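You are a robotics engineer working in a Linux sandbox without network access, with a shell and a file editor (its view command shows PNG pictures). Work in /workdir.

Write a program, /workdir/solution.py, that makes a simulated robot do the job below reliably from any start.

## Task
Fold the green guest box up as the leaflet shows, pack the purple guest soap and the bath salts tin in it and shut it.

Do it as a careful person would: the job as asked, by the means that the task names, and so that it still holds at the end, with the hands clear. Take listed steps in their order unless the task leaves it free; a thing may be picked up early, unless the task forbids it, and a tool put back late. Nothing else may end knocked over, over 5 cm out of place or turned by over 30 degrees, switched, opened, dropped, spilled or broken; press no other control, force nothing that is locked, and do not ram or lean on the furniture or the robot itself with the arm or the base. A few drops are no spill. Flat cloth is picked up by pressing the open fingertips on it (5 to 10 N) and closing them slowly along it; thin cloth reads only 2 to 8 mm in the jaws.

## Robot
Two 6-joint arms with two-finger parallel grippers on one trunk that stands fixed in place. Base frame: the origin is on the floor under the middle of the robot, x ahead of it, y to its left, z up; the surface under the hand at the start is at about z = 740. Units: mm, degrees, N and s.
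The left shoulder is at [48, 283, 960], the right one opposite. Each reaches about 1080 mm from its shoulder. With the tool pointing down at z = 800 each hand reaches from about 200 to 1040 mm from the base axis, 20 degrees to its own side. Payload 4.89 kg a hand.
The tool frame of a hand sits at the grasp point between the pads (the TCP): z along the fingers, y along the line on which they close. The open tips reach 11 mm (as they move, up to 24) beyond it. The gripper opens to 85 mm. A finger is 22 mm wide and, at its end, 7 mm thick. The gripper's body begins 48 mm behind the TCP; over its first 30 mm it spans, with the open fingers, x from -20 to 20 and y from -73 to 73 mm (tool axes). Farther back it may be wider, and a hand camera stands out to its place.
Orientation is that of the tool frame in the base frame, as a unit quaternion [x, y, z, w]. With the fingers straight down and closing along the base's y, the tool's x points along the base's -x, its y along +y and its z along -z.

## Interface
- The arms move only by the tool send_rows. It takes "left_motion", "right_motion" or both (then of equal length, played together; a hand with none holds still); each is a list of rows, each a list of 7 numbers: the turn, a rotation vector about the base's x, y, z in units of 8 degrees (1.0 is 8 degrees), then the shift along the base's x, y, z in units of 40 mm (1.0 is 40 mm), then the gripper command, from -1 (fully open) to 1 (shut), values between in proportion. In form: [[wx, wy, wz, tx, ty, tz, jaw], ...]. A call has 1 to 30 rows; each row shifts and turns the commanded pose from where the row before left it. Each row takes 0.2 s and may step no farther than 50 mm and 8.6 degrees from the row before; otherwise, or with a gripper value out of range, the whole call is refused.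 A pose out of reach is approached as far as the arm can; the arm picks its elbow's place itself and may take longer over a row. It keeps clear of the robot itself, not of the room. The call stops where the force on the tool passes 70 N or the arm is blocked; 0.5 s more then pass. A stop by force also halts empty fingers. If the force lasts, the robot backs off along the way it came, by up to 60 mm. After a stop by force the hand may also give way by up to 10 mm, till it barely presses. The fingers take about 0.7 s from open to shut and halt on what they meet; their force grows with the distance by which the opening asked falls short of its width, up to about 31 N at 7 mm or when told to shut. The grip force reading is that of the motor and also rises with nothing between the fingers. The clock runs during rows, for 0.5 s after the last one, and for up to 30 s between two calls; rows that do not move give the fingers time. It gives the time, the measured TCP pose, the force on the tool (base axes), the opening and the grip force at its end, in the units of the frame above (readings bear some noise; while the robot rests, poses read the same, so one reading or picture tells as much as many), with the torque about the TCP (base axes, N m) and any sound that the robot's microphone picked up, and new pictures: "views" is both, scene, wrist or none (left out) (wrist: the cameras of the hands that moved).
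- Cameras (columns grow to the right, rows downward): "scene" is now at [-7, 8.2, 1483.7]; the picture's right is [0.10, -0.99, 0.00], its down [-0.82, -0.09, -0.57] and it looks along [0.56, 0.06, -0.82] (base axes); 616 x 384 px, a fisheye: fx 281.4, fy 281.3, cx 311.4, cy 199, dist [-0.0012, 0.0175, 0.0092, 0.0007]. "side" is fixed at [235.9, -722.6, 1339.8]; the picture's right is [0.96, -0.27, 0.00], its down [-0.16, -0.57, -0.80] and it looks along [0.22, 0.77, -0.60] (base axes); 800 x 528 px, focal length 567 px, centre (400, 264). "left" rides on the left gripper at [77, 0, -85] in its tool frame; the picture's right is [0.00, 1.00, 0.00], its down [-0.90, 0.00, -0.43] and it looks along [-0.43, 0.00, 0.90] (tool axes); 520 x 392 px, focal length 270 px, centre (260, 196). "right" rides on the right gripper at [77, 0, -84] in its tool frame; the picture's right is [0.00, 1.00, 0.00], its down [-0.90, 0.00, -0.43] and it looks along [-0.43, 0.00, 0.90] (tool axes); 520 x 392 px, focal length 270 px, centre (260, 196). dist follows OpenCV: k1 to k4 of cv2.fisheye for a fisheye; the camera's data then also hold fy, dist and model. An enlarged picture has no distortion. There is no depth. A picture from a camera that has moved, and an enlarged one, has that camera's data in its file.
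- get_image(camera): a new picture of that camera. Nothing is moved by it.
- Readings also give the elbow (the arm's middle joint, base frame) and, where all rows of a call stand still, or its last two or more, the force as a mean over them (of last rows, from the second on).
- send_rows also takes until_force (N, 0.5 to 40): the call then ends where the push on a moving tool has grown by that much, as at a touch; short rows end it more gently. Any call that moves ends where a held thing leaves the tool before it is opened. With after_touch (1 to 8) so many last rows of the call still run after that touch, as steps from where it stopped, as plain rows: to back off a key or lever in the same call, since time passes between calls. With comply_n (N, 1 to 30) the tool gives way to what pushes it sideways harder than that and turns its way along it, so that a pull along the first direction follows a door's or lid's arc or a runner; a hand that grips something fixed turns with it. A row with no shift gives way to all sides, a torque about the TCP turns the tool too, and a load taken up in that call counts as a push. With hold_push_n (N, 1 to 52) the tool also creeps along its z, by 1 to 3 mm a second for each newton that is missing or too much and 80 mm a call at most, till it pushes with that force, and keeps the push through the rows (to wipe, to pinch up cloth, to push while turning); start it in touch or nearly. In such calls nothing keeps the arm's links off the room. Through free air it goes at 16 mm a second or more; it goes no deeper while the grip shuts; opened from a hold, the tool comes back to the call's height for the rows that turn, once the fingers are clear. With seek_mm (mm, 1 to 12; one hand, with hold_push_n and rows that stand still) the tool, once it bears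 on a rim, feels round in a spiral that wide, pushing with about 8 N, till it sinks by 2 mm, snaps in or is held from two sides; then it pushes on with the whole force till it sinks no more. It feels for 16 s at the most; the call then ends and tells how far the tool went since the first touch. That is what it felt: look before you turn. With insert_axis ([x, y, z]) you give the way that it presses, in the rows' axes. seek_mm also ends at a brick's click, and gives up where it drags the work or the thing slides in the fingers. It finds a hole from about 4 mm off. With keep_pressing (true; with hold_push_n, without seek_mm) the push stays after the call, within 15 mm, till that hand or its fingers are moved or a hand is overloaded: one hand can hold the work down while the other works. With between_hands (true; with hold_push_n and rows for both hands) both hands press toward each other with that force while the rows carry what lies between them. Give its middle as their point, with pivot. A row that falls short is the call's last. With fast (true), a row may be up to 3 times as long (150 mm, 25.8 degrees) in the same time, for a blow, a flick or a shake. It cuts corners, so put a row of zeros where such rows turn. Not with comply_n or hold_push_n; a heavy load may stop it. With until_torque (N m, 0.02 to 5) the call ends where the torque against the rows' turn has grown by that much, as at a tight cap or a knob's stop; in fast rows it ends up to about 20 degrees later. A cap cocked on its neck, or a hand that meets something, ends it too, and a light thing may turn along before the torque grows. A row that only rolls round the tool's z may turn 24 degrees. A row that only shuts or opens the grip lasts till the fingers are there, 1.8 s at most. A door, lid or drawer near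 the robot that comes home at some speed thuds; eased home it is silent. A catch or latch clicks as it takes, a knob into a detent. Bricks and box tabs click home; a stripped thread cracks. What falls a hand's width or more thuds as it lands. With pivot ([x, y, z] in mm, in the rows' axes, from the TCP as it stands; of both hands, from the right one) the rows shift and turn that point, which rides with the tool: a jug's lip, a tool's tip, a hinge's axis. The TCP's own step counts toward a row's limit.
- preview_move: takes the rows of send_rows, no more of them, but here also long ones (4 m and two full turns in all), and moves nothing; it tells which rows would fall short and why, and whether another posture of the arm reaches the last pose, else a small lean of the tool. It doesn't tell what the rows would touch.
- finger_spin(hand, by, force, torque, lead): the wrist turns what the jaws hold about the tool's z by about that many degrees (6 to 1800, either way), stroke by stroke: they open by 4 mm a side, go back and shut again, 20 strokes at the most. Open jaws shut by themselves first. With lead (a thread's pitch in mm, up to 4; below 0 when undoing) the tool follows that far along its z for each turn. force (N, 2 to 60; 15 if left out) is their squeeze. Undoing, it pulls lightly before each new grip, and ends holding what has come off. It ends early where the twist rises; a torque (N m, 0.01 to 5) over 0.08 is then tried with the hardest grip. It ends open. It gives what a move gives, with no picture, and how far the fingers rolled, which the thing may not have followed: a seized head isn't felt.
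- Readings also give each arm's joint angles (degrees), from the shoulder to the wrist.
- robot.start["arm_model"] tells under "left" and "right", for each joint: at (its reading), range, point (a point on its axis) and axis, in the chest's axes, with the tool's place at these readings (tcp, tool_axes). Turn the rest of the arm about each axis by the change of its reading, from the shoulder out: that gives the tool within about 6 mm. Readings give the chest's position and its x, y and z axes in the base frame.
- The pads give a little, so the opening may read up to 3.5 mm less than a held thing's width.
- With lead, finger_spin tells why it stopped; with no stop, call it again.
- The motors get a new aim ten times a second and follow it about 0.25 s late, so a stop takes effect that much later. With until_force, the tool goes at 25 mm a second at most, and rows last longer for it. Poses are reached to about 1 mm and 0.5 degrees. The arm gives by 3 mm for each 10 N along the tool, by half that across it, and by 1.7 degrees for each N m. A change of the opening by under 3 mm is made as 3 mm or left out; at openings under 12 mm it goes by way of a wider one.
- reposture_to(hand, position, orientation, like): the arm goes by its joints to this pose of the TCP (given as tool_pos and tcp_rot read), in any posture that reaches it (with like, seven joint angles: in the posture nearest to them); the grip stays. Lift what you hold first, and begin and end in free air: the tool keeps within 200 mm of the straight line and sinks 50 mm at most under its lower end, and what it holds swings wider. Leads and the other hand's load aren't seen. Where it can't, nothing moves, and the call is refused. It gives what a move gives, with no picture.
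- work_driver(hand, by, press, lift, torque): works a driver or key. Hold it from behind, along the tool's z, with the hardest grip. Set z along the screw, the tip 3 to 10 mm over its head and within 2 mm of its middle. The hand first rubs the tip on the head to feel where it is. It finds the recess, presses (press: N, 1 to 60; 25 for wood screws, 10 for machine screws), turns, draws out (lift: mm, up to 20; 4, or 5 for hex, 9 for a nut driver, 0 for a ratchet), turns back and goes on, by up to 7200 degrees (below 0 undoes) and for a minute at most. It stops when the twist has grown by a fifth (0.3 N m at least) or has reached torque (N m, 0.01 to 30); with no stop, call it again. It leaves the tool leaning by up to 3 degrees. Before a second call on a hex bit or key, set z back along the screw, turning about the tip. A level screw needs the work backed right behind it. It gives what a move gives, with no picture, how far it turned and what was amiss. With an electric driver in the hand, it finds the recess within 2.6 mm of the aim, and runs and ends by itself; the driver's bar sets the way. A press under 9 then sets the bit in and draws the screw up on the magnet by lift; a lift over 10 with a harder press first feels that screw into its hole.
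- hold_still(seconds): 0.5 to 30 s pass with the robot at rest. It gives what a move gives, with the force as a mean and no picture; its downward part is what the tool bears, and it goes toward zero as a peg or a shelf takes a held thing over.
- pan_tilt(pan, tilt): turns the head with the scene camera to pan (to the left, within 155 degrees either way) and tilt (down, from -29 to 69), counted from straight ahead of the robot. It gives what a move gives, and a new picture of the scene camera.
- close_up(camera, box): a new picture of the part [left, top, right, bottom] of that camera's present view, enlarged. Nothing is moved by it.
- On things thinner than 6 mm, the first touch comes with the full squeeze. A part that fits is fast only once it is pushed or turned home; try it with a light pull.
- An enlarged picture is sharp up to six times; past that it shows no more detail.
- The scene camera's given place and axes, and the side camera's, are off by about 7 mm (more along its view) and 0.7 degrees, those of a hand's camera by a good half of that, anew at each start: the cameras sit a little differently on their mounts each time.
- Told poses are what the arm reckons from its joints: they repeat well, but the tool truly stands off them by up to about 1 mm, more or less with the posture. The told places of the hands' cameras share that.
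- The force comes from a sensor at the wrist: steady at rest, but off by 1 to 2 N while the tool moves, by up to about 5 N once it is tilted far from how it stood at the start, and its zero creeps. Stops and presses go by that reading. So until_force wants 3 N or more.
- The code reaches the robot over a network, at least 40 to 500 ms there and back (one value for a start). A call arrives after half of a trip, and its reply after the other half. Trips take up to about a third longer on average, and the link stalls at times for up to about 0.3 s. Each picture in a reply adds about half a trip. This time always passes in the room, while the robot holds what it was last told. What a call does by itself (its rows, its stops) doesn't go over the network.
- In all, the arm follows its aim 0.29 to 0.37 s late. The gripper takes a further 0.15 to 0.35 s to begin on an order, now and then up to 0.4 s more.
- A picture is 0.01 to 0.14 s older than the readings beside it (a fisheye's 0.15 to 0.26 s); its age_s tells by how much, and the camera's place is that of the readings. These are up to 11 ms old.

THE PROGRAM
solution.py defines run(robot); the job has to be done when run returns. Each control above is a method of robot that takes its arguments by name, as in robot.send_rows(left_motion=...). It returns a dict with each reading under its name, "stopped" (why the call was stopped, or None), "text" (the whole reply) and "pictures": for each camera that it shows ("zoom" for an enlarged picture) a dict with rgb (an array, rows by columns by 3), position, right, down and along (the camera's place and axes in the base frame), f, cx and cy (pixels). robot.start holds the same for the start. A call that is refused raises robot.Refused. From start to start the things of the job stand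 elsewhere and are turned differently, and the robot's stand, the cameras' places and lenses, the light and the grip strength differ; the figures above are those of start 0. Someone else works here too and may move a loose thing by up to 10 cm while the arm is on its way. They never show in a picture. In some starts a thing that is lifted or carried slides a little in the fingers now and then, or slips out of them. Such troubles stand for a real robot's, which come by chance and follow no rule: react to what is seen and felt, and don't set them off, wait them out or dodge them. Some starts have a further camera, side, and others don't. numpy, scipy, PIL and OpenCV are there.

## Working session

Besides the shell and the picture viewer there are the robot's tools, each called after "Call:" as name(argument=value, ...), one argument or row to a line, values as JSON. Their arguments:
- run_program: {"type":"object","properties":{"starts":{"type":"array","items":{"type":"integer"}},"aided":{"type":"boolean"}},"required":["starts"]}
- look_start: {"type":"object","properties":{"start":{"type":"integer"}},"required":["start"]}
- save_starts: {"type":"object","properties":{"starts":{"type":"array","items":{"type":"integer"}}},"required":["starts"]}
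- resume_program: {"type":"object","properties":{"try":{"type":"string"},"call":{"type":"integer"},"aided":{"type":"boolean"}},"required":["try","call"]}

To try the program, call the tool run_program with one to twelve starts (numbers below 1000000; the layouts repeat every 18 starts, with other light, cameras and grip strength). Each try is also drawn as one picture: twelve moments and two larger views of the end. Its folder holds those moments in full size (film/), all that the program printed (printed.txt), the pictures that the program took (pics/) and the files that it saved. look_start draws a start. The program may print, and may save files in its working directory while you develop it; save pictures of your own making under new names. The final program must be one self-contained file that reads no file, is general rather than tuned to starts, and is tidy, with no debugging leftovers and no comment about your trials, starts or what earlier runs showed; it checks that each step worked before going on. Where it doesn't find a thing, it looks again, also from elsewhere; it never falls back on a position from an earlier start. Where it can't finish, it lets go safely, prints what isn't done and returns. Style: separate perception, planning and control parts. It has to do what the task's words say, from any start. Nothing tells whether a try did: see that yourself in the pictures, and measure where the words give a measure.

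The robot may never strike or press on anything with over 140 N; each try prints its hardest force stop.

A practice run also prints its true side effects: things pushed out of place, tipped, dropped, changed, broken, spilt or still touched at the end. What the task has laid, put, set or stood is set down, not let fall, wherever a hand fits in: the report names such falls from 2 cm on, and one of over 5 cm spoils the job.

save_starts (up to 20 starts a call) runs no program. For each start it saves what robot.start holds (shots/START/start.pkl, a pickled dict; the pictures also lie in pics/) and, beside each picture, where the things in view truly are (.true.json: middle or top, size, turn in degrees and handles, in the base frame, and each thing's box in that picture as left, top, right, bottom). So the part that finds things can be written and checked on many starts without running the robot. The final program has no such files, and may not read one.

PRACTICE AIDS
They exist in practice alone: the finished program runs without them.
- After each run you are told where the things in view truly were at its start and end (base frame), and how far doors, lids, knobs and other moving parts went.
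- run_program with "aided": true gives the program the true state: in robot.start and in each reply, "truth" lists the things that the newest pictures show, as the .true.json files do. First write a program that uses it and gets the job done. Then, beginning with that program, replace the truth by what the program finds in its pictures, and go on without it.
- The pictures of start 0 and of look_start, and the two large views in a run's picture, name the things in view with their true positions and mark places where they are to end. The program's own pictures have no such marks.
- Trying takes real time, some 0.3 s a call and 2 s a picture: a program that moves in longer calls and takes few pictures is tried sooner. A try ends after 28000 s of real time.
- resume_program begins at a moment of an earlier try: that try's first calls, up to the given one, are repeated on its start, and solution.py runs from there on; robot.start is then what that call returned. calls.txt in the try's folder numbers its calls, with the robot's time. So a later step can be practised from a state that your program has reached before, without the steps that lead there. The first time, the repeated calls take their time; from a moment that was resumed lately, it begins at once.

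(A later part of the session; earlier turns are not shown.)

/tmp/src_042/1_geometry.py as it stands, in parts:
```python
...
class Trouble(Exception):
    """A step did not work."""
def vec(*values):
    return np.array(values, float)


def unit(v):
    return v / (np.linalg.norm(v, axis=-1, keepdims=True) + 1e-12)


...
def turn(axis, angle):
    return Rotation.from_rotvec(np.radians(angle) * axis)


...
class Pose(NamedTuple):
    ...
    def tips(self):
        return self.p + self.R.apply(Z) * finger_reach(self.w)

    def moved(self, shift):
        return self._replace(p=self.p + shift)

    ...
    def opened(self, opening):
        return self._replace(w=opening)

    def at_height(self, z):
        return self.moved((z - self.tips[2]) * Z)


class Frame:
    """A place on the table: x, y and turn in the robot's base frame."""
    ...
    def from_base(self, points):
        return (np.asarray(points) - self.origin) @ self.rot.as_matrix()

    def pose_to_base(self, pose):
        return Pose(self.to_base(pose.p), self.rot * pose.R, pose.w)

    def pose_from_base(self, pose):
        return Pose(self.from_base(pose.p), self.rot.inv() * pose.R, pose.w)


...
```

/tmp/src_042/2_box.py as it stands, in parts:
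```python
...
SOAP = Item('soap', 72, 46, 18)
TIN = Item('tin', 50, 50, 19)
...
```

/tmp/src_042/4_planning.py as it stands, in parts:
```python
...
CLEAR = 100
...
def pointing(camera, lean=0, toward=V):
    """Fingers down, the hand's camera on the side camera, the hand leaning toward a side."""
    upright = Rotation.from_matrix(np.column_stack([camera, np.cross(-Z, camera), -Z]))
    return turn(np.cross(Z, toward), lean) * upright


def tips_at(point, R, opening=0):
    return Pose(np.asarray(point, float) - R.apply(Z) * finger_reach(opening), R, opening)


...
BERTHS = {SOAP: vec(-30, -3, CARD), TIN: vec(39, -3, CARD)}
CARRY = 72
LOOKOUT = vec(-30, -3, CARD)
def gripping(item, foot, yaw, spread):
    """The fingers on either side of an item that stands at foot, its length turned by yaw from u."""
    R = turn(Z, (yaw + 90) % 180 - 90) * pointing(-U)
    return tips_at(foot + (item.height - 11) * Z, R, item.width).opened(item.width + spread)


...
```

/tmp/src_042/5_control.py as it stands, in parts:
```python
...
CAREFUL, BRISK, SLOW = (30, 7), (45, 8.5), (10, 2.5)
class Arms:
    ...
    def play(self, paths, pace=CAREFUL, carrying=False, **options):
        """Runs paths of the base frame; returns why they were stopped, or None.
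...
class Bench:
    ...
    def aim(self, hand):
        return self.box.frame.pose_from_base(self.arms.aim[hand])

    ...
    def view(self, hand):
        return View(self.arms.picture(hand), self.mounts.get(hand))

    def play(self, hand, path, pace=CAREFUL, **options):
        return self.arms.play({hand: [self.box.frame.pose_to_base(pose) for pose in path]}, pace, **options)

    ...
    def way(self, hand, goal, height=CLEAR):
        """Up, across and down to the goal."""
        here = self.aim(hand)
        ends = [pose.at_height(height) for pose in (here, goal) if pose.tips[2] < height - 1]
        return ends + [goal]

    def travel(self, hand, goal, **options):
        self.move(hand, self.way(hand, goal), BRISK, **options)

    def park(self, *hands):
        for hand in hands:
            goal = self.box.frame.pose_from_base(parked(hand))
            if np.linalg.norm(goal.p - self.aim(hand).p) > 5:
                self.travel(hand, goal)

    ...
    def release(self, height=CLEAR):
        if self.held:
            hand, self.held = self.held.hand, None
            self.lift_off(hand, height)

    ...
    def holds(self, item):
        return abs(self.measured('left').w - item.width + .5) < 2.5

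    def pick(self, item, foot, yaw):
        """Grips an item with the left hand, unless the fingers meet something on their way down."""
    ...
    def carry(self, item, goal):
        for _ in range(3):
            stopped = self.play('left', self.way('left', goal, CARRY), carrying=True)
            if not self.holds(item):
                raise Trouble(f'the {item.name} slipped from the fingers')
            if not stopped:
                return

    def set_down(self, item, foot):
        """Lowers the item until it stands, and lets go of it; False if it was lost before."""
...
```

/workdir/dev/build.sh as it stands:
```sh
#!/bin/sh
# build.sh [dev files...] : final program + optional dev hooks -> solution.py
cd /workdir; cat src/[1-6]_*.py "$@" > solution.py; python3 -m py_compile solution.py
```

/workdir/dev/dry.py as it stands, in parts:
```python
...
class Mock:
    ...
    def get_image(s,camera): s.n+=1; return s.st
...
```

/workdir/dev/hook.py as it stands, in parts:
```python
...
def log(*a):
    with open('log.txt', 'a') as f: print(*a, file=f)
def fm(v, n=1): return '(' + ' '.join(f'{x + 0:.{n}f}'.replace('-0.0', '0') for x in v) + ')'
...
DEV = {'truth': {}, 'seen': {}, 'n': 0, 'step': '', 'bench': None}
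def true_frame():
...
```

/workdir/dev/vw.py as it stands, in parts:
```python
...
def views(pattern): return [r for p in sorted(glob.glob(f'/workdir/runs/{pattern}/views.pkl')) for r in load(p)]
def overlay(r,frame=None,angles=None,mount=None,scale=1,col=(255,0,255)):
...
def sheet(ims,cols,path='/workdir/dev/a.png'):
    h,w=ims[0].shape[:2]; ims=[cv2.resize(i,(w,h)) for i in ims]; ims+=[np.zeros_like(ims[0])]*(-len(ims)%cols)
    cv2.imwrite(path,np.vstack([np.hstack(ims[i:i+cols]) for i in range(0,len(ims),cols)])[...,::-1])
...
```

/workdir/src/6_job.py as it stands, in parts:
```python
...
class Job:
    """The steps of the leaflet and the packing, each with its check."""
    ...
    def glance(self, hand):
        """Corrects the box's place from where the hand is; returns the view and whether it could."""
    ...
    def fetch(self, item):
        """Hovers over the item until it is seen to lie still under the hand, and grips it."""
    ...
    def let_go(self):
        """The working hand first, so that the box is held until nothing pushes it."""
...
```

View /workdir/dev/a.png

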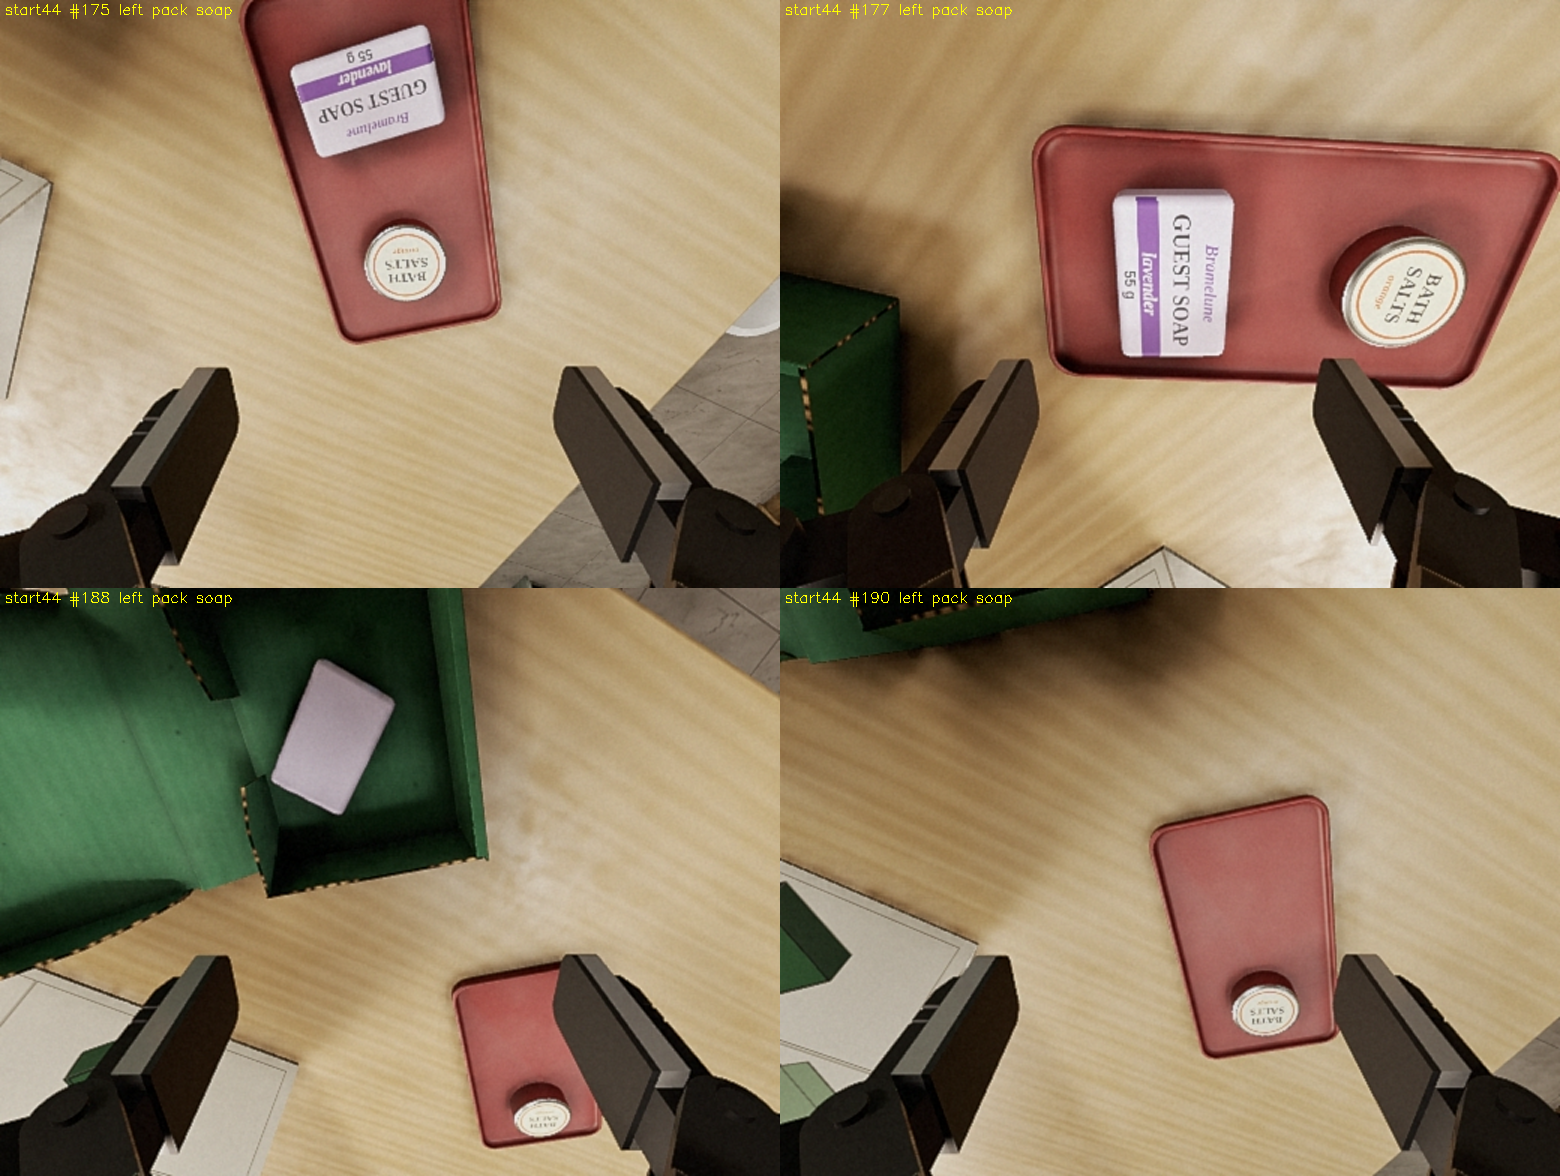

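```bash
cd /workdir; awk '/== pack soap/{f=1} /== pack tin/{f=0} f' runs/041_start27/log.txt | cut -c1-170 | head -24; echo; for d in runs/039* runs/04[123]*; do echo -n "${d#runs/} "; grep "ITEM.*floor [5-9][0-9]" $d/log.txt | sed 's/.*ITEM //; s/floor [0-9.]* //' | tr '\n' '|'; echo; done; cat dev/resume.py; grep -A8 "^#271 == pack tin" runs/039_start22/log.txt | cut -c1-150
```

```text
#163 == pack soap t362
  #164 lift_off t371 L(15.3 -19.2 100.4) e(0.4 -0.1 0.4) F(0 0 -2) w28.0 
  #165 park t374 R(-16.3 -476.6 250.1) e(0.9 -0.1 0.1) F(0 -0 -0) w0.0 
  #166 search t377 L(-79.2 294.4 169.4) e(1.1 -1.1 -0.6) F(0 1 0) w85.0 
#167 ITEM soap floor 5.0 (-1.8 1.8 -0.6) ('true', '(-55.6 295.9 14.0)', 0)
  #168 fetch t380 L(-57.0 298.1 85.9) e(0.2 0.4 0.8) F(0 0 0) w76.4 
#169 ITEM soap floor 5.0 (-1.2 3.2 -0.3) ('true', '(-55.6 295.9 14.0)', 0)
  #170 pick t382 L(-56.9 299.3 34.9) e(-0.2 0.2 -0.3) F(0 1 0) w62.4 
  #171 pick t383 L(-56.9 299.3 15.6) e(-0.2 0.1 0.4) F(-0 1 1) w62.4 
  #172 pick t385 L(-57.0 299.2 12.5) e(-0.3 0.1 0.5) F(0 0 0) w46.0  left_mean force: [0.01, 0.62, 0.73] right_mean force: [0.04, -0.07, -0.34]
  #173 carry t389 L(-29.9 -2.5 72.4) e(0.3 0.6 -0.2) F(0 1 -0) w46.0 
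#174 LOC err(-1.7 1.8 0.1) truemoved(2.1 -2.2 -0.4) BW=26 FBE=95 FFE=90 FS=91 FW=90 IW=87 NBE=92 NFE=90 NS=91 NW=95 WT=92 0.4s
#175 ITEM soap floor 65.38993635560476 (-9.0 0.6 180.8) ('true', '(-26.2 -3.3 70.0)', 2)
  #176 carry t391 L(-24.8 -3.1 72.5) e(0.4 -0.2 -0.1) F(-1 1 -1) w46.0 
  #177 set_down t392 L(-25.5 -3.4 32.7) e(-0.5 -0.3 0.2) F(1 1 0) w46.0 
  #178 set_down t394 L(-25.1 -3.3 13.3) e(0.0 0.0 0.0) F(-0 1 1) w46.0 stopped in row 1 (left hand): the force on the tool changed by as much as was asked; the commanded 
  #179 set_down t396 L(-25.2 -3.2 100.4) e(-0.1 0.1 0.3) F(0 1 0) w52.4 
  #180 pack t398 L(-29.6 -2.8 101.5) e(0.5 0.0 -0.2) F(0 1 0) w52.4 
#181 LOC err(-1.7 2.0 0.2) truemoved(1.7 -1.9 -0.1) BW=26 FBE=95 FFE=90 FS=91 FW=90 IW=87 NBE=92 NFE=90 NS=91 NW=95 WT=92 0.3s
#182 ITEM soap floor 1.5 (-2.8 0.9 179.8) ('true', '(-21.2 -4.5 11.0)', 0)
#182 !! Trouble the soap does not lie in its place 
  #183 let_go t399 R(-15.8 -477.0 250.2) e(0.6 -0.5 0.2) F(0 -0 -0) w0.0 
  #184 let_go t402 L(-30.3 -2.8 200.5) e(-0.7 0.2 0.4) F(0 1 0) w66.4 
  #185 let_go t404 L(-7.7 403.5 250.7) e(-0.9 0.3 0.7) F(-0 0 -0) w0.0 

039_start20 soap (-1.9 -2.1 0.7) ('true', '(-29.5 0.5 75.0)', 0)|tin (1.5 -1.6 49.0) ('true', '(-30.5 0.6 74.0)', 0)|
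039_start22 soap (-5.4 -1.3 179.9) ('true', '(-26.7 -1.2 74.0)', 0)|tin (-1.7 0.3 -142.0) ('true', '(-28.4 -4.2 74.0)', 0)|
039_start36 soap (-2.9 -2.3 0.5) ('true', '(-29.4 -0.3 74.0)', 0)|tin (0.7 -0.9 -76.0) ('true', '(-29.6 -2.3 74.0)', 0)|
039_start49 soap (-2.3 -0.5 179.5) ('true', '(-30.9 -2.7 74.0)', 1)|tin (-1.2 0.0 -117.0) ('true', '(-28.4 -3.9 74.0)', 0)|
041_start23 soap (-0.8 0.5 -179.8) ('true', '(-30.2 -2.3 75.0)', 0)|tin None ('true', '(-31.0 -3.6 74.0)', 0)|
041_start27 soap (-9.0 0.6 180.8) ('true', '(-26.2 -3.3 70.0)', 2)|soap (-3.6 1.1 179.2) ('true', '(-27.1 -3.9 75.0)', 0)|tin (-2.5 1.8 -88.0) ('true', '(-28.1 -4.5 73.0)', 0)|
041_start28 soap (-1.9 -1.1 179.9) ('true', '(-29.7 -0.5 75.0)', 0)|tin (-1.3 -0.3 -144.0) ('true', '(-28.6 -2.4 74.0)', 0)|
041_start29 soap (-2.4 -0.9 -0.1) ('true', '(-25.4 -2.6 75.0)', 0)|tin None ('true', '(-27.2 1.2 67.0)', 0)|
042_start30 soap (-2.2 0.4 -180.5) ('true', '(-30.9 -4.2 74.0)', 0)|tin (-0.2 0.7 -98.0) ('true', '(-28.9 -5.0 74.0)', 0)|
042_start32 soap (1.3 1.2 180.1) ('true', '(-29.8 -3.7 79.0)', 0)|tin (2.9 0.8 137.0) ('true', '(-30.6 -1.3 79.0)', 0)|
042_start33 soap (-2.1 -1.9 0.6) ('true', '(-29.1 2.1 74.0)', 0)|tin None ('true', '(-30.0 -2.0 74.0)', 0)|
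042_start34 soap (-1.0 -1.0 181.1) ('true', '(-30.6 -4.3 74.0)', 0)|tin (0.2 0 166.0) ('true', '(-30.2 -4.6 73.0)', 0)|
043_start21 soap (-2.8 -1.5 0.4) ('true', '(-27.5 -2.9 75.0)', 0)|tin (-1.2 0.2 -36.0) ('true', '(-28.0 -3.7 74.0)', 0)|
043_start24 tin (-2.7 0.3 100.0) ('true', '(-27.0 -4.0 74.0)', 0)|
043_start25 soap (-3.6 0.6 -0.4) ('true', '(-25.0 -2.1 75.0)', 0)|tin (-1.9 0.2 -79.0) ('true', '(-26.9 -2.5 75.0)', 0)|
043_start35 soap (-2.0 0.0 0.1) ('true', '(-28.6 -4.0 74.0)', 0)|tin (1.3 0.4 -57.0) ('true', '(-30.6 -2.4 74.0)', 0)|
043_start44 
043_start52 soap (-2.7 -1.7 181.6) ('true', '(-28.4 -2.4 74.0)', 0)|tin (0.0 -0.1 166.0) ('true', '(-28.3 -2.6 74.0)', 0)|
"""resume.py RUN CALL [extra hooks] : builds solution.py to go on from the step that began after that call"""
import sys,pickle,base64,subprocess
run,n=sys.argv[1],int(sys.argv[2]); f=open(f'/workdir/runs/{run}/states.pkl','rb'); S=[]
while True:
    try: S.append(pickle.load(f))
    except EOFError: break
import os
st=[s for s in S if s['n']==n][-1]; st['step']=os.environ.get('STEP',st['step']); print(st['step'],{k:round(float(v)) for k,v in st['angles'].items()},st['unsure'],st['held'])
open('/tmp/resume_hook.py','w').write(f'''
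import base64
ST = pickle.loads(base64.b64decode({base64.b64encode(pickle.dumps(st))!r}))
_init, _steps, _arms = Job.__init__, Job.steps, Arms.__init__
def arms_init(self, robot):
    if 'left_tool_pos' not in robot.start: robot.start = robot.hold_still(seconds=.5)
    _arms(self, robot)
def init(self, robot):
    DEV['bench'] = None; DEV['n'] = ST['n']; _init(self, robot); b = self.bench; DEV['bench'] = b
    self.box.frame = Frame(*ST['place']); self.box.angles.update(ST['angles']); self.box.unsure.update(ST['unsure'])
    b.arms.offset = ST['offset']; b.mounts = ST['mounts']; b.arms.clicks = ST['clicks']
    b.arms.aim = {{h: Pose(p, Rotation.from_quat(q), w) for h, (p, q, w) in ST['aim'].items()}}
    b.held = HOLDS[ST['held'][0]] if ST['held'] else None
    obstacles = [Obstacle(Frame(*o[0]), *o[1:]) for o in ST['obstacles']]
    self.placer = Placer(obstacles, self.box.frame); self.placer.home, self.placer.near_limit = ST['placer']
    self.tray = ([o for o in obstacles if o.height == 30] or [None])[0]
def steps(self):
    all_ = _steps(self); names = [getattr(a, 'func', a).__name__ + ' ' + ' '.join(getattr(x, 'name', x) for x in getattr(a, 'args', [])) for _, a in all_]
    return all_[names.index(ST['step']):][:globals().get('NSTEPS', 99)]
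_run2 = run
def run(robot):
    if robot.start.get('clock', 9) > 1: Job.__init__, Job.steps, Arms.__init__ = init, steps, arms_init
    _run2(robot)
''')
subprocess.run(['/workdir/dev/build.sh','dev/hook.py','/tmp/resume_hook.py',*sys.argv[3:]])
```

```bash
cd /workdir; cat > dev/x1.py <<'E'

NAMES = {SOAP: 'purple guest soap', TIN: 'bath salts tin'}
def tell(job, item, tag):
    t = DEV['seen'].get(NAMES[item]); tf = true_frame()
    if tf: job.box.frame = tf
    log(f"#{DEV['n']} {tag} {item.name}", t and (fm(job.box.frame.from_base(t['centre'])), 'yaw', round(t['yaw'] - job.box.frame.place[2]), 'tilt', t['tilt'], [z - 740 for z in t['foot_top_z']]), 'box', tf and fm(tf.place))
    return t
def true_pick(job, item):
    b = job.bench
    for c in (0 * V, 110 * V, 110 * U, 250 * V):
        b.travel('left', tips_at(c + (20, 0, 170), pointing(-U), 85)); b.view('left'); t = tell(job, item, 'LIES')
        if t: break
    if not t: raise Trouble('lost')
    c = job.box.frame.from_base(t['centre']); yaw = (t['yaw'] - job.box.frame.place[2] + 90) % 180 - 90
    foot = vec(c[0], c[1], t['foot_top_z'][0] - 740 - .3)
    if item is TIN: yaw = 90 if abs(c[1]) > 22 and abs(c[0]) < 42 or abs(c[1]) > 62 else 0
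    b.travel('left', gripping(item, foot, yaw, 30).at_height(85)); b.view('left')
    b.pick(item, foot, yaw)
def toss(job, item, start, at):
    b = job.bench; start, at = vec(*start, 0), vec(*at, 0)
    pose = lambda p, w: gripping(item, p, 0, -4).at_height(76).opened(w)
    b.carry(item, pose(start, item.width - 4)); way = unit(at - start)
    b.play('left', [pose(at, item.width - 4), pose(at + 30 * way, item.width + 14)]); b.load = None
    log('TOSS', item.name, start, at)
def experiment(job):
    b = job.bench; DEV['step'] = 'x'
    b.release(); b.park('right'); job.fetch(SOAP)
    lookout = gripping(SOAP, LOOKOUT, 0, -4).at_height(CARRY)
    rows = [b.box.frame.pose_from_base(r['left'][1]) for r in b.arms.rows({'left': [b.box.frame.pose_to_base(p) for p in b.way('left', lookout, CARRY)]}, CAREFUL)]
    log('rows', len(rows))
    for part in (rows[:7], rows[7:9], rows[9:11], rows[11:]):
        stopped = b.play('left', part, carrying=True); b.view('left'); job.robot.get_image(camera='scene'); tell(job, SOAP, 'CARRIED')
        if stopped: break
    for item, tosses in ((SOAP, [((0, 150), (0, 70)), ((0, 150), (0, 55)), ((170, 0), (88, 0)), ((150, 110), (60, 45)), ((0, 170), (0, 90))]),
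                         (TIN, [((30, 150), (30, 62)), ((30, 150), (30, 52)), ((170, 0), (78, 0)), ((30, 150), (30, 74)), ((150, 110), (62, 45)), ((30, 170), (30, 88))])):
        try:
            if not (b.load and b.holds(item)): true_pick(job, item) if item is SOAP else job.fetch(item)
            for t in tosses:
                toss(job, item, *t); true_pick(job, item)
            goal = gripping(item, BERTHS[item], 0, -4); b.carry(item, goal.at_height(CARRY)); b.set_down(item, goal.tips[2])
        except Trouble as e:
            log('!!', e); job.let_go()
Job.steps = lambda self: [('x', partial(experiment, self))]
def steps(self): return [('x', partial(experiment, self))]
Job.attempt = lambda self, action: action()
E
python3 dev/resume.py 043_start44 171 dev/x1.py; python3 -c "import solution"; cat dev/build.sh
```

```text
pack soap {'near side': 91, 'far side': 91, 'near back ear': 93, 'far back ear': 92, 'near front ear': 90, 'far front ear': 90, 'inner wall': 93, 'front wall': 90, 'wall top': 87, 'near wing': 99, 'far wing': 96, 'flap': 47, 'back wall': 24, 'lid': 0} set() ['back wall']
#!/bin/sh
# build.sh [dev files...] : final program + optional dev hooks -> solution.py
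cd /workdir; cat src/[1-6]_*.py "$@" > solution.py; python3 -m py_compile solution.py
```

Call:
resume_program(
  try="043_start44",
  call=171,
  aided=true,
)

```text
start 44: the program ran to its end; ended at 445 s after 60 calls; force stops 1, the hardest at 70 N; side effects: guest soap was dropped, not set down; guest salts was dropped, not set down; purple guest soap was let fall 7 cm into its place; bath salts tin was let fall 6 cm into its place; picture: runs/044_start44/film.png
truly, at the start (base frame, mm): green guest box middle [388.0, -210.0, 741.0], turned 171.0 degrees; purple guest soap middle [501.0, 129.0, 754.0], turned -49.0 degrees; green guest box inside top [387.0, -211.0, 742.0], turned 171.0 degrees; bath salts tin middle [577.0, 188.0, 754.0], turned -60.0 degrees; guest box leaflet middle [709.0, -242.0, 873.0], turned -94.0 degrees; green guest box left back ear middle [480.0, -314.0, 741.0], turned to 0.0 degrees (shut 90.0, open 0.0); green guest box left side middle [494.0, -227.0, 741.0], turned to -0.0 degrees (shut 90.0, open 0.0); green guest box left lid wing middle [457.0, -401.0, 741.0], turned to 0.0 degrees (shut 90.0, open 0.0); red soap tray middle [539.0, 158.0, 745.0], turned -52.0 degrees; green guest box back wall middle [374.0, -298.0, 741.0], turned to -0.0 degrees (shut 90.0, open 0.0); green guest box left front ear middle [508.0, -139.0, 741.0], turned to -0.0 degrees (shut 90.0, open 0.0); green guest box lid middle [361.0, -383.0, 741.0], turned to -0.0 degrees (shut 90.0, open 0.0); green guest box lid flap middle [348.0, -463.0, 741.0], turned to -0.0 degrees (shut 90.0, open 0.0); green guest box front wall middle [402.0, -122.0, 741.0], turned to -0.0 degrees (shut 90.0, open 0.0); green guest box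 wall top middle [406.0, -93.0, 741.0], turned to -0.0 degrees (shut 90.0, open 0.0); green guest box right back ear middle [267.0, -281.0, 741.0], turned to 0.0 degrees (shut 90.0, open 0.0)
truly, at the end (base frame, mm): green guest box middle [386.0, -82.0, 741.0], turned -156.0 degrees; purple guest soap middle [325.0, 30.0, 749.0], turned 26.0 degrees; green guest box inside top [387.0, -83.0, 742.0], turned -156.0 degrees; bath salts tin middle [416.0, -73.0, 752.0], turned -147.0 degrees; green guest box lid flap middle [479.0, -288.0, 833.0], turned to 43.5 degrees (shut 90.0, open 0.0); red soap tray middle [539.0, 158.0, 745.0], turned -52.0 degrees; green guest box right lid wing middle [383.0, -258.0, 807.0], turned to 95.4 degrees (shut 90.0, open 0.0); green guest box lid middle [454.0, -232.0, 787.0], turned to -0.3 degrees (shut 90.0, open 0.0); green guest box left lid wing middle [521.0, -196.0, 807.0], turned to 95.3 degrees (shut 90.0, open 0.0); green guest box left front ear middle [408.0, -6.0, 767.0], turned to 89.6 degrees (shut 90.0, open 0.0); green guest box wall top middle [361.0, -27.0, 795.0], turned to 93.5 degrees (shut 90.0, open 0.0); green guest box front wall middle [360.0, -25.0, 768.0], turned to 89.5 degrees (shut 90.0, open 0.0); guest box leaflet middle [709.0, -242.0, 873.0], turned -94.0 degrees; green guest box inner wall middle [363.0, -30.0, 768.0], turned to 85.7 degrees (shut 90.0, open 0.0)
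truly, parts that move: green guest box left back ear turns from 90 (shut) to 0 (open) degrees: 0 at the start, -0.2 to 119.7 on the way, 93.2 at the end; green guest box left side turns from 90 (shut) to 0 (open) degrees: -0 at the start, -0 to 91.6 on the way, 91.4 at the end; green guest box left lid wing turns from 90 (shut) to 0 (open) degrees: 0 at the start, 0 to 95.5 on the way, 95.3 at the end; green guest box back wall turns from 90 (shut) to 0 (open) degrees: -0 at the start, -0 to 39.7 on the way, 24.5 at the end; green guest box left front ear turns from 90 (shut) to 0 (open) degrees: -0 at the start, -0.2 to 90 on the way, 89.6 at the end; green guest box lid turns from 90 (shut) to 0 (open) degrees: -0 at the start, -0.3 to 0.1 on the way, -0.3 at the end; green guest box lid flap turns from 90 (shut) to 0 (open) degrees: -0 at the start, -0 to 49.8 on the way, 43.5 at the end; green guest box front wall turns from 90 (shut) to 0 (open) degrees: -0 at the start, -0 to 90.5 on the way, 89.5 at the end
The box is folded, packed and shut.
```

```bash
cd /workdir; cut -c1-210 runs/044_start44/log.txt | grep -v "true_pick t\|park t"
```

```text
  #172 lift_off t356 L(14.6 -17.0 99.7) e(0.1 -0.7 -0.2) F(0 -1 -0) w28.1 
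  #174 search t361 L(274.1 125.7 169.6) e(0.8 -0.4 -0.4) F(-0 -1 -0) w85.0 
#175 ITEM soap floor 5.0 (0.9 0 0.5) ('true', '(201.1 113.8 14.0)', 0)
  #176 fetch t364 L(202.0 113.5 84.6) e(0.1 0.1 -0.5) F(-0 -0 1) w76.4 
#177 ITEM soap floor 5.0 (-1.1 1.2 0.3) ('true', '(201.1 113.8 14.0)', 0)
  #178 pick t366 L(200.4 115.3 35.0) e(-0.1 -0.2 -0.2) F(0 -0 0) w62.4 
  #179 pick t367 L(200.9 115.1 15.6) e(0.2 -0.3 0.4) F(-0 -0 0) w62.4 
  #180 pick t370 L(200.6 115.0 12.5) e(0.0 -0.3 0.5) F(-0 -0 1) w46.0  left_mean force: [-0.07, -0.45, 0.58] right_mean force: [0.43, 0.78, 0.16]
rows 14
  #181 experiment t372 L(116.7 72.0 72.4) e(0 -0.3 -0.2) F(0 -0 -1) w46.0 
#183 CARRIED soap ('(117.0 70.2 69.0)', 'yaw', -48, 'tilt', 1, [59.0, 78.0]) box (368.9 -60.0 25.7)
  #184 experiment t374 L(74.5 50.9 73.9) e(0.0 0.0 0.0) F(0 -1 1) w38.2 stopped in row 2 (left hand): the force on the tool passed its limit at 70 N (the readings are from after the stop); the commanded pose is
#186 CARRIED soap ('(75.1 49.3 65.0)', 'yaw', -34, 'tilt', 0, [56.0, 74.0]) box (368.9 -60.1 25.9)
#188 LIES soap ('(75.1 49.3 65.0)', 'yaw', -34, 'tilt', 1, [55.0, 75.0]) box (368.9 -60.1 25.9)
  #191 pick t380 L(75.3 49.0 84.3) e(0.1 -0.3 -0.5) F(0 -0 0) w62.0 
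  #192 pick t381 L(75.7 49.0 64.5) e(0.5 -0.2 -0.3) F(0 -0 0) w62.0 
  #193 pick t384 L(75.5 48.9 61.5) e(0.3 -0.3 -0.2) F(0 -0 0) w46.0  left_mean force: [0.2, -0.45, 0.29] right_mean force: [0.35, 0.17, -0.14]
  #194 carry t385 L(0.3 150.2 76.3) e(0.2 0.2 -0.3) F(0 -1 -0) w46.0 
  #195 toss t388 L(0.4 39.8 79.0) e(0.4 -0.1 -0.4) F(0 -0 -0) w60.5 
TOSS soap [  0. 150.   0.] [ 0. 70.  0.]
#197 LIES soap ('(-0.5 114.5 9.0)', 'yaw', 0, 'tilt', 180, [0.0, 18.0]) box (375.1 -73.0 25.7)
  #200 pick t392 L(-0.3 114.0 30.3) e(0.3 -0.5 0.4) F(-0 -1 0) w62.4 
  #201 pick t394 L(-0.7 113.4 14.3) e(0.0 0.0 0.0) F(-0 -0 2) w62.4 stopped in row 1 (left hand): the force on the tool changed by as much as was asked; the commanded pose now lies on the row's line, as far alo
!! the soap was not gripped
  #202 let_go t395 R(-152.8 -445.4 250.0) e(-0.2 -0.6 0.0) F(1 -1 0) w0.0 
  #203 let_go t398 L(-0.7 113.9 199.8) e(0 0.4 -0.3) F(0 0 -0) w76.4 
  #204 let_go t400 L(228.2 349.1 249.4) e(-0.2 0.6 -0.6) F(0 -1 0) w0.0 
  #205 search t402 L(273.3 140.7 169.1) e(0.1 0.7 -0.9) F(-0 -0 -0) w85.0 
#206 ITEM tin floor 5.0 (-0.5 -0.6 60.0) ('true', '(295.0 147.8 14.0)', 0)
  #207 fetch t404 L(294.4 147.1 85.5) e(0.1 -0.4 0.4) F(-0 -1 1) w80.3 
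#208 ITEM tin floor 5.0 (-1.0 -0.1 60.0) ('true', '(295.0 147.8 14.0)', 0)
  #209 pick t405 L(293.9 148.2 36.2) e(-0.1 0.1 -0.3) F(-0 -0 0) w66.3 
  #210 pick t407 L(293.9 148.2 16.1) e(-0.1 0.1 -0.4) F(-0 -1 1) w66.3 
  #211 pick t410 L(293.9 148.1 12.6) e(-0.1 0.1 -0.3) F(-0 -1 1) w49.5  left_mean force: [0.28, -0.74, 0.65] right_mean force: [0.16, 0.61, 0.89]
  #212 carry t413 L(30.1 150.7 75.6) e(0.1 0.7 -1.0) F(0 -0 -0) w49.5 
  #213 toss t415 L(29.9 32.2 78.7) e(0 0.3 -0.8) F(-0 -0 -0) w63.6 
TOSS tin [ 30. 150.   0.] [30. 62.  0.]
#215 LIES tin ('(30.3 112.7 27.0)', 'yaw', 88, 'tilt', 180, [18.0, 37.0]) box (379.4 -80.1 24.6)
  #218 pick t421 L(30.3 112.4 48.5) e(0 -0.4 -0.7) F(-0 -1 0) w66.3 
  #219 pick t422 L(30.1 112.7 29.2) e(-0.2 -0.1 0) F(0 -1 0) w66.3 
  #220 pick t425 L(30.1 112.8 25.7) e(-0.3 -0.1 0.1) F(-0 -1 1) w49.9  left_mean force: [0.33, -0.63, 0.59] right_mean force: [0.54, -0.29, 0.93]
  #221 carry t429 L(30.4 150.4 76.3) e(0.4 0.3 -0.3) F(0 -1 -0) w49.9 
  #222 toss t432 L(29.9 21.8 78.7) e(-0.1 -0.3 -0.9) F(-0 -0 0) w64.0 
TOSS tin [ 30. 150.   0.] [30. 52.  0.]
#224 LIES tin ('(28.9 -17.5 12.0)', 'yaw', -179, 'tilt', 0, [2.0, 21.0]) box (379.4 -80.1 24.6)
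  #227 pick t436 L(28.7 -19.5 39.8) e(-0.2 -1.5 5.6) F(-0 -0 11) w69.8 
  #228 pick t437 L(28.9 -17.9 23.5) e(0.0 0.0 0.0) F(-1 -0 4) w72.5 stopped in row 1 (left hand): the force on the tool changed by as much as was asked; the commanded pose now lies on the row's line, as far alo
!! the tin was not gripped
  #229 let_go t439 R(-145.8 -439.4 249.9) e(-0.2 -0.2 -0.1) F(1 -0 1) w0.0 
  #230 let_go t442 L(29.0 -17.3 199.1) e(0.2 0.6 -0.9) F(-0 -1 -0) w80.0 
  #231 let_go t445 L(220.4 360.9 248.8) e(-0.6 0.1 -1.2) F(0 -1 0) w0.0 
```

```bash
cd /workdir; cat > dev/t1.py <<'E'
exec(open('/workdir/dev/vw.py').read())
R=[r for r in views('044_start44') if r['n'] in (182,188,197,199,215,217)]
sheet([overlay(r,Frame(*r['prior']),col=None,scale=1.2) for r in R],3)
E
python3 dev/t1.py; grep -h "seat_tabs" runs/043_start44/log.txt | cut -c1-120,330-460 | head -5; grep -A16 "== fold_edge far wing" runs/043_start21/log.txt | cut -c1-130 | head -24
```

```text
  #102 seat_tabs t227 L(-25.3 60.7 17.4) e(1.3 0.5 2.9) F(2 2 13) w6.6  left_mean force: [0.97, 2.17, 12.7] right_mean f
  #103 seat_tabs t228 L(-24.8 60.7 16.1) e(1.7 0.5 5.8) F(2 2 20) w6.6  left_mean force: [1.01, 3.05, 20.63] right_mean 
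  #104 seat_tabs t229 L(-24.3 60.5 14.1) e(1.9 0.4 8.1) F(-0 6 30) w6.6  left_mean force: [-1.93, 4.86, 29.66] right_mea
  #105 seat_tabs t231 L(-23.7 60.4 13.2) e(2.3 0.3 11.4) F(-3 7 39) w6.6  left_mean force: [-4.91, 5.76, 39.11] right_me
  #110 seat_tabs t237 L(-23.6 57.8 12.7) e(2.7 -2.2 14.7) F(-1 5 50) w7.0 
#114 == fold_edge far wing t287
  #115 lift_off t291 L(52.3 -144.8 99.1) e(0.2 -0.2 -0.9) F(1 -1 -0) w36.0 
  #116 park t293 R(-164.9 -383.1 249.1) e(0.1 -0.9 -0.9) F(0 0 -0) w0.0 
  #117 make_room t295 L(-0.1 0.1 99.8) e(0 0.2 -0.2) F(1 1 0) w76.0 
#118 LOC err(-0.7 0.9 0) truemoved(1.0 -0.5 0.2) FBE=96 FFE=90 FS=90 FW=90 IW=90 NBE=93 NFE=90 NS=90 NW=96 WT=90 0.2s
#118 DRAG left (-13.4 -10.1 -4.5)
  #119 press t298 L(0.3 -1.1 13.4) e(0.3 -1.1 -0.1) F(0 -0 -0) w76.0 T0.06 
  #120 press t300 L(0.7 -1.1 1.3) e(0.7 -1.1 7.0) F(-0 6 17) w78.5 T0.17 
  #121 drag t304 L(-16.8 -5.0 -0.6) e(-0.2 -2.5 4.8) F(-1 -3 10) w79.2 T0.22 
  #122 lift_off t306 L(0.2 0.0 100.2) e(0.2 0 0.1) F(0 1 -1) w80.5 
#123 LOC err(-1.1 0.5 -0.1) truemoved(1.8 -4.3 2.3) FBE=96 FFE=90 FS=90 FW=90 IW=90 NBE=93 NFE=90 NS=90 NW=95 WT=90 0.2s
  #124 hold_for t308 L(0 -143.5 100.0) e(-0.1 -0.6 -0.1) F(1 -0 -1) w32.4 
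#125 LOC err(-0.9 0.5 0) truemoved(1.1 -0.6 0.1) FBE=96 FS=90 FW=90 IW=90 NBE=93 NS=90 NW=95 WT=90 0.2s
  #126 press t311 L(0.3 -142.8 18.2) e(0.4 0.3 0) F(1 -1 -0) w32.4 T0.12 
  #127 press t314 L(0.9 -143.6 6.3) e(0.9 -0.1 10.5) F(1 4 20) w24.8 T0.12 
  #128 fold_edge t317 R(143.3 -190.4 100.7) e(0.7 -0.4 0.2) F(-0 0 0) w23.9 
#129 LOC err(-0.9 0.9 0.1) truemoved(0.0 -0.9 0) FBE=96 FS=90 IW=90 NBE=93 NS=90 NW=95 WT=90 0.2s
--
#175 == fold_edge far wing t408
  #176 make_room t412 L(0.3 0.1 100.2) e(0.3 0.1 0.2) F(1 0 -0) w76.0 
#177 LOC err(-1.2 1.0 0.0) truemoved(0 -0.2 -0.1) FBE=96 FFE=90 FS=90 FW=90 IW=90 NBE=93 NFE=90 NS=90 NW=95 WT=90 0.3s
#177 DRAG left (-0.3 3.6 -1.7)
  #178 press t415 L(0.8 -0.3 13.7) e(0.8 -0.3 0.2) F(1 -0 -0) w76.0 T0.08 
  #179 press t417 L(0.5 -0.7 1.3) e(0.5 -0.6 6.9) F(0 5 16) w78.8 T0.21 
```

View /workdir/dev/a.png

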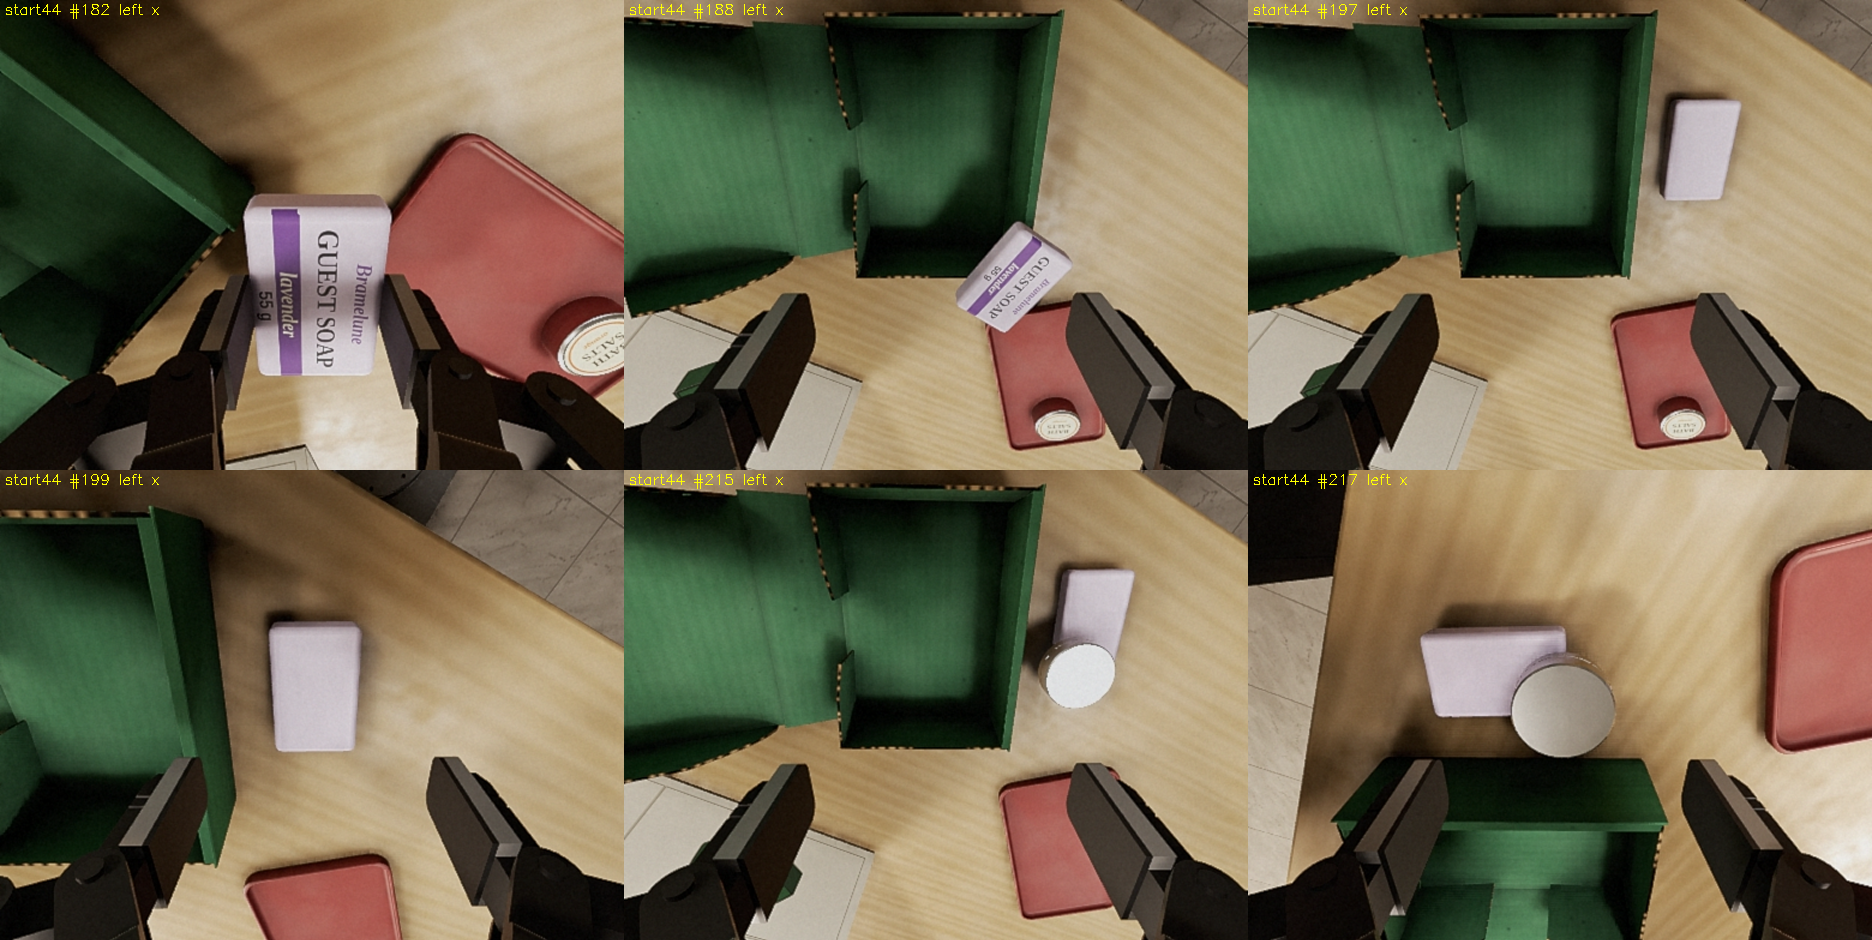

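```bash
cd /workdir; for d in runs/03[2357]_* runs/039* runs/04[123]*; do [ -f $d/log.txt ] && echo "${d#runs/} $(grep "set_down.*force on the tool" $d/log.txt | sed 's/.*L(\S* \S* \(\S*\)).*/\1/' | tr '\n' ' ')"; done | awk 'NF>1' | tr '\n' ';'; echo; sed -n '/#129 LOC/,/#175 ==/p' runs/043_start21/log.txt | cut -c1-112 | head -30
cat > dev/x2.py <<'E'

NAMES = {SOAP: 'purple guest soap', TIN: 'bath salts tin'}
def tell(job, item, tag):
    job.robot.get_image(camera='left'); t = DEV['seen'].get(NAMES[item])
    log(f"#{DEV['n']} {tag} {item.name}", t and (fm(job.box.frame.from_base(t['centre'])), 'yaw', round(t['yaw'] - job.box.frame.place[2]), 'tilt', t['tilt'], [z - 740 for z in t['foot_top_z']]))
def gripping(item, foot, yaw, spread):
    R = turn(Z, (yaw + 90) % 180 - 90) * pointing(-U)
    return tips_at(foot + 3 * Z, R, item.width).opened(item.width + spread)
def experiment(job):
    b = job.bench; DEV['step'] = 'x'
    b.release(); b.park('right')
    for item in BERTHS:
        job.fetch(item)
        b.carry(item, gripping(item, LOOKOUT, 0, -4).at_height(85)); tell(job, item, 'CARRIED')
        goal = gripping(item, BERTHS[item], 0, -4)
        b.carry(item, goal.at_height(85)); tell(job, item, 'CARRIED')
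        b.play('left', [goal.at_height(30)], carrying=True)
        b.play('left', [goal.at_height(0)], carrying=True, until_force=5); tell(job, item, 'DOWN')
        pose = b.aim('left').opened(item.width + 6); b.play('left', [pose] * 4); tell(job, item, 'OPEN')
        b.play('left', [pose.moved(20 * Z), pose.at_height(CLEAR)]); job.glance('left')
def steps(self): return [('x', partial(experiment, self))]
Job.attempt = lambda self, action: action()
E
python3 dev/resume.py 043_start44 171 dev/x2.py >/dev/null
```

```text
032_start3 9.3 9.5 ;033_start10 8.7 9.5 ;033_start14 8.9 10.1 ;033_start2 9.3 ;033_start6 9.0 ;035_start3 9.0 10.2 ;035_start6 8.3 ;035_start7 9.0 10.5 ;037_start19 9.1 9.1 ;037_start26 9.1 10.0 ;039_start20 8.8 9.5 ;039_start22 9.2 9.7 ;039_start36 9.6 9.9 ;039_start49 8.6 9.8 ;041_start23 9.0 10.1 ;041_start27 13.3 9.0 11.0 ;041_start28 8.1 10.2 ;041_start29 8.6 16.8 ;042_start30 9.1 9.9 ;042_start33 9.2 10.4 ;042_start34 8.7 10.3 ;043_start21 8.6 9.4 ;043_start24 8.5 10.1 ;043_start25 8.4 9.6 ;043_start35 8.6 9.7 ;043_start52 8.8 9.0 ;
#129 LOC err(-0.9 0.9 0.1) truemoved(0.0 -0.9 0) FBE=96 FS=90 IW=90 NBE=93 NS=90 NW=95 WT=90 0.2s
  #130 feel_table t319 R(142.6 -190.1 4.9) e(-0.5 -0.2 -0.6) F(-0 0 0) w23.9 
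  #131 feel_table t321 R(143.5 -190.2 0.7) e(0.5 -0.3 2.0) F(-1 0 6) w23.9 
  #132 lift_edge t323 R(137.3 -190.1 2.3) e(2.1 -0.2 0.7) F(7 0 0) w23.9 
  #133 lift_edge t326 R(126.5 -190.2 24.3) e(-0.2 -0.3 -0.3) F(-1 -0 -0) w23.9 
  #134 lift_edge t329 R(142.8 -190.2 100.1) e(-0.2 -0.2 -0.4) F(-0 0 -1) w23.9 
#135 LOC err(-1.1 0.7 0.0) truemoved(0.5 -0.7 -0.3) FBE=96 FS=90 FW=7 IW=90 NBE=93 NS=90 NW=95 WT=90 0.2s
  #136 feel_table t331 R(143.0 -189.8 5.8) e(0.2 0.1 0.3) F(0 0 0) w23.9 
  #137 feel_table t333 R(143.1 -189.6 0.4) e(0.3 0.3 2.7) F(-3 1 8) w23.9 
  #138 lift_edge t335 R(137.2 -189.9 0.9) e(2.1 0.1 0.7) F(6 0 1) w23.9 
  #139 lift_edge t336 R(137.0 -189.8 1.1) e(2.9 0.2 0.9) F(8 -0 1) w23.6 
  #140 lift_edge t340 R(125.9 -190.0 23.4) e(0.2 -0.1 -0.1) F(1 -1 -1) w23.9 
  #141 lift_edge t342 R(143.1 -190.1 100.5) e(0.3 -0.1 0) F(-0 0 -0) w23.9 
#142 LOC err(-1.3 0.9 0.2) truemoved(1.4 -0.9 -0.4) FBE=96 FS=90 FW=18 IW=90 NBE=93 NS=90 NW=95 WT=90 0.2s
  #143 feel_table t344 R(142.4 -189.6 5.8) e(-0.5 0.3 0.3) F(0 1 0) w23.9 
  #144 feel_table t346 R(143.3 -190.1 0.8) e(0.4 -0.1 3.1) F(-1 -0 8) w23.9 
  #145 lift_edge t348 R(135.6 -189.9 1.5) e(0.7 0.1 0.5) F(2 1 -0) w23.9 
  #146 lift_edge t350 R(135.2 -190.0 2.6) e(2.2 0 1.6) F(7 1 2) w23.9 
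  #147 lift_edge t353 R(124.4 -189.9 23.8) e(-0.2 0.1 0) F(1 0 -1) w23.9 
  #148 lift_edge t355 R(142.3 -189.6 100.9) e(-0.6 0.4 0.4) F(-0 1 -0) w23.9 
#149 LOC err(-1.3 0.8 0.2) truemoved(1.3 -1.0 -0.2) FBE=96 FS=90 FW=21 IW=90 NBE=93 NS=90 NW=95 WT=90 0.1s
  #150 feel_table t358 R(142.9 -190.1 5.2) e(0.1 -0.2 -0.3) F(-0 0 0) w23.9 
  #151 feel_table t360 R(143.2 -190.0 0.7) e(0.3 -0.1 2.4) F(-1 -0 6) w23.9 
  #152 lift_edge t362 R(135.4 -189.6 0.8) e(0.5 0.3 0.1) F(1 1 2) w23.9 
  #153 lift_edge t363 R(134.9 -189.7 1.1) e(1.9 0.2 0.4) F(6 0 2) w23.9 
  #154 lift_edge t364 R(134.7 -189.7 1.5) e(2.5 0.2 0.8) F(7 1 2) w23.9 
  #155 lift_edge t368 R(124.2 -190.0 23.6) e(0.4 0.0 -0.7) F(1 0 -1) w23.9 
  #156 lift_edge t370 R(143.0 -190.2 99.8) e(0.1 -0.2 -0.7) F(-0 0 -1) w23.9 
#157 LOC err(-1.2 0.8 0.2) truemoved(1.4 -0.9 -0.3) FBE=96 FS=90 FW=22 IW=90 NBE=93 NS=90 NW=95 WT=90 0.1s
  #158 feel_table t372 R(143.3 -190.0 5.8) e(0.5 0.0 0.3) F(-0 1 0) w23.9 
```

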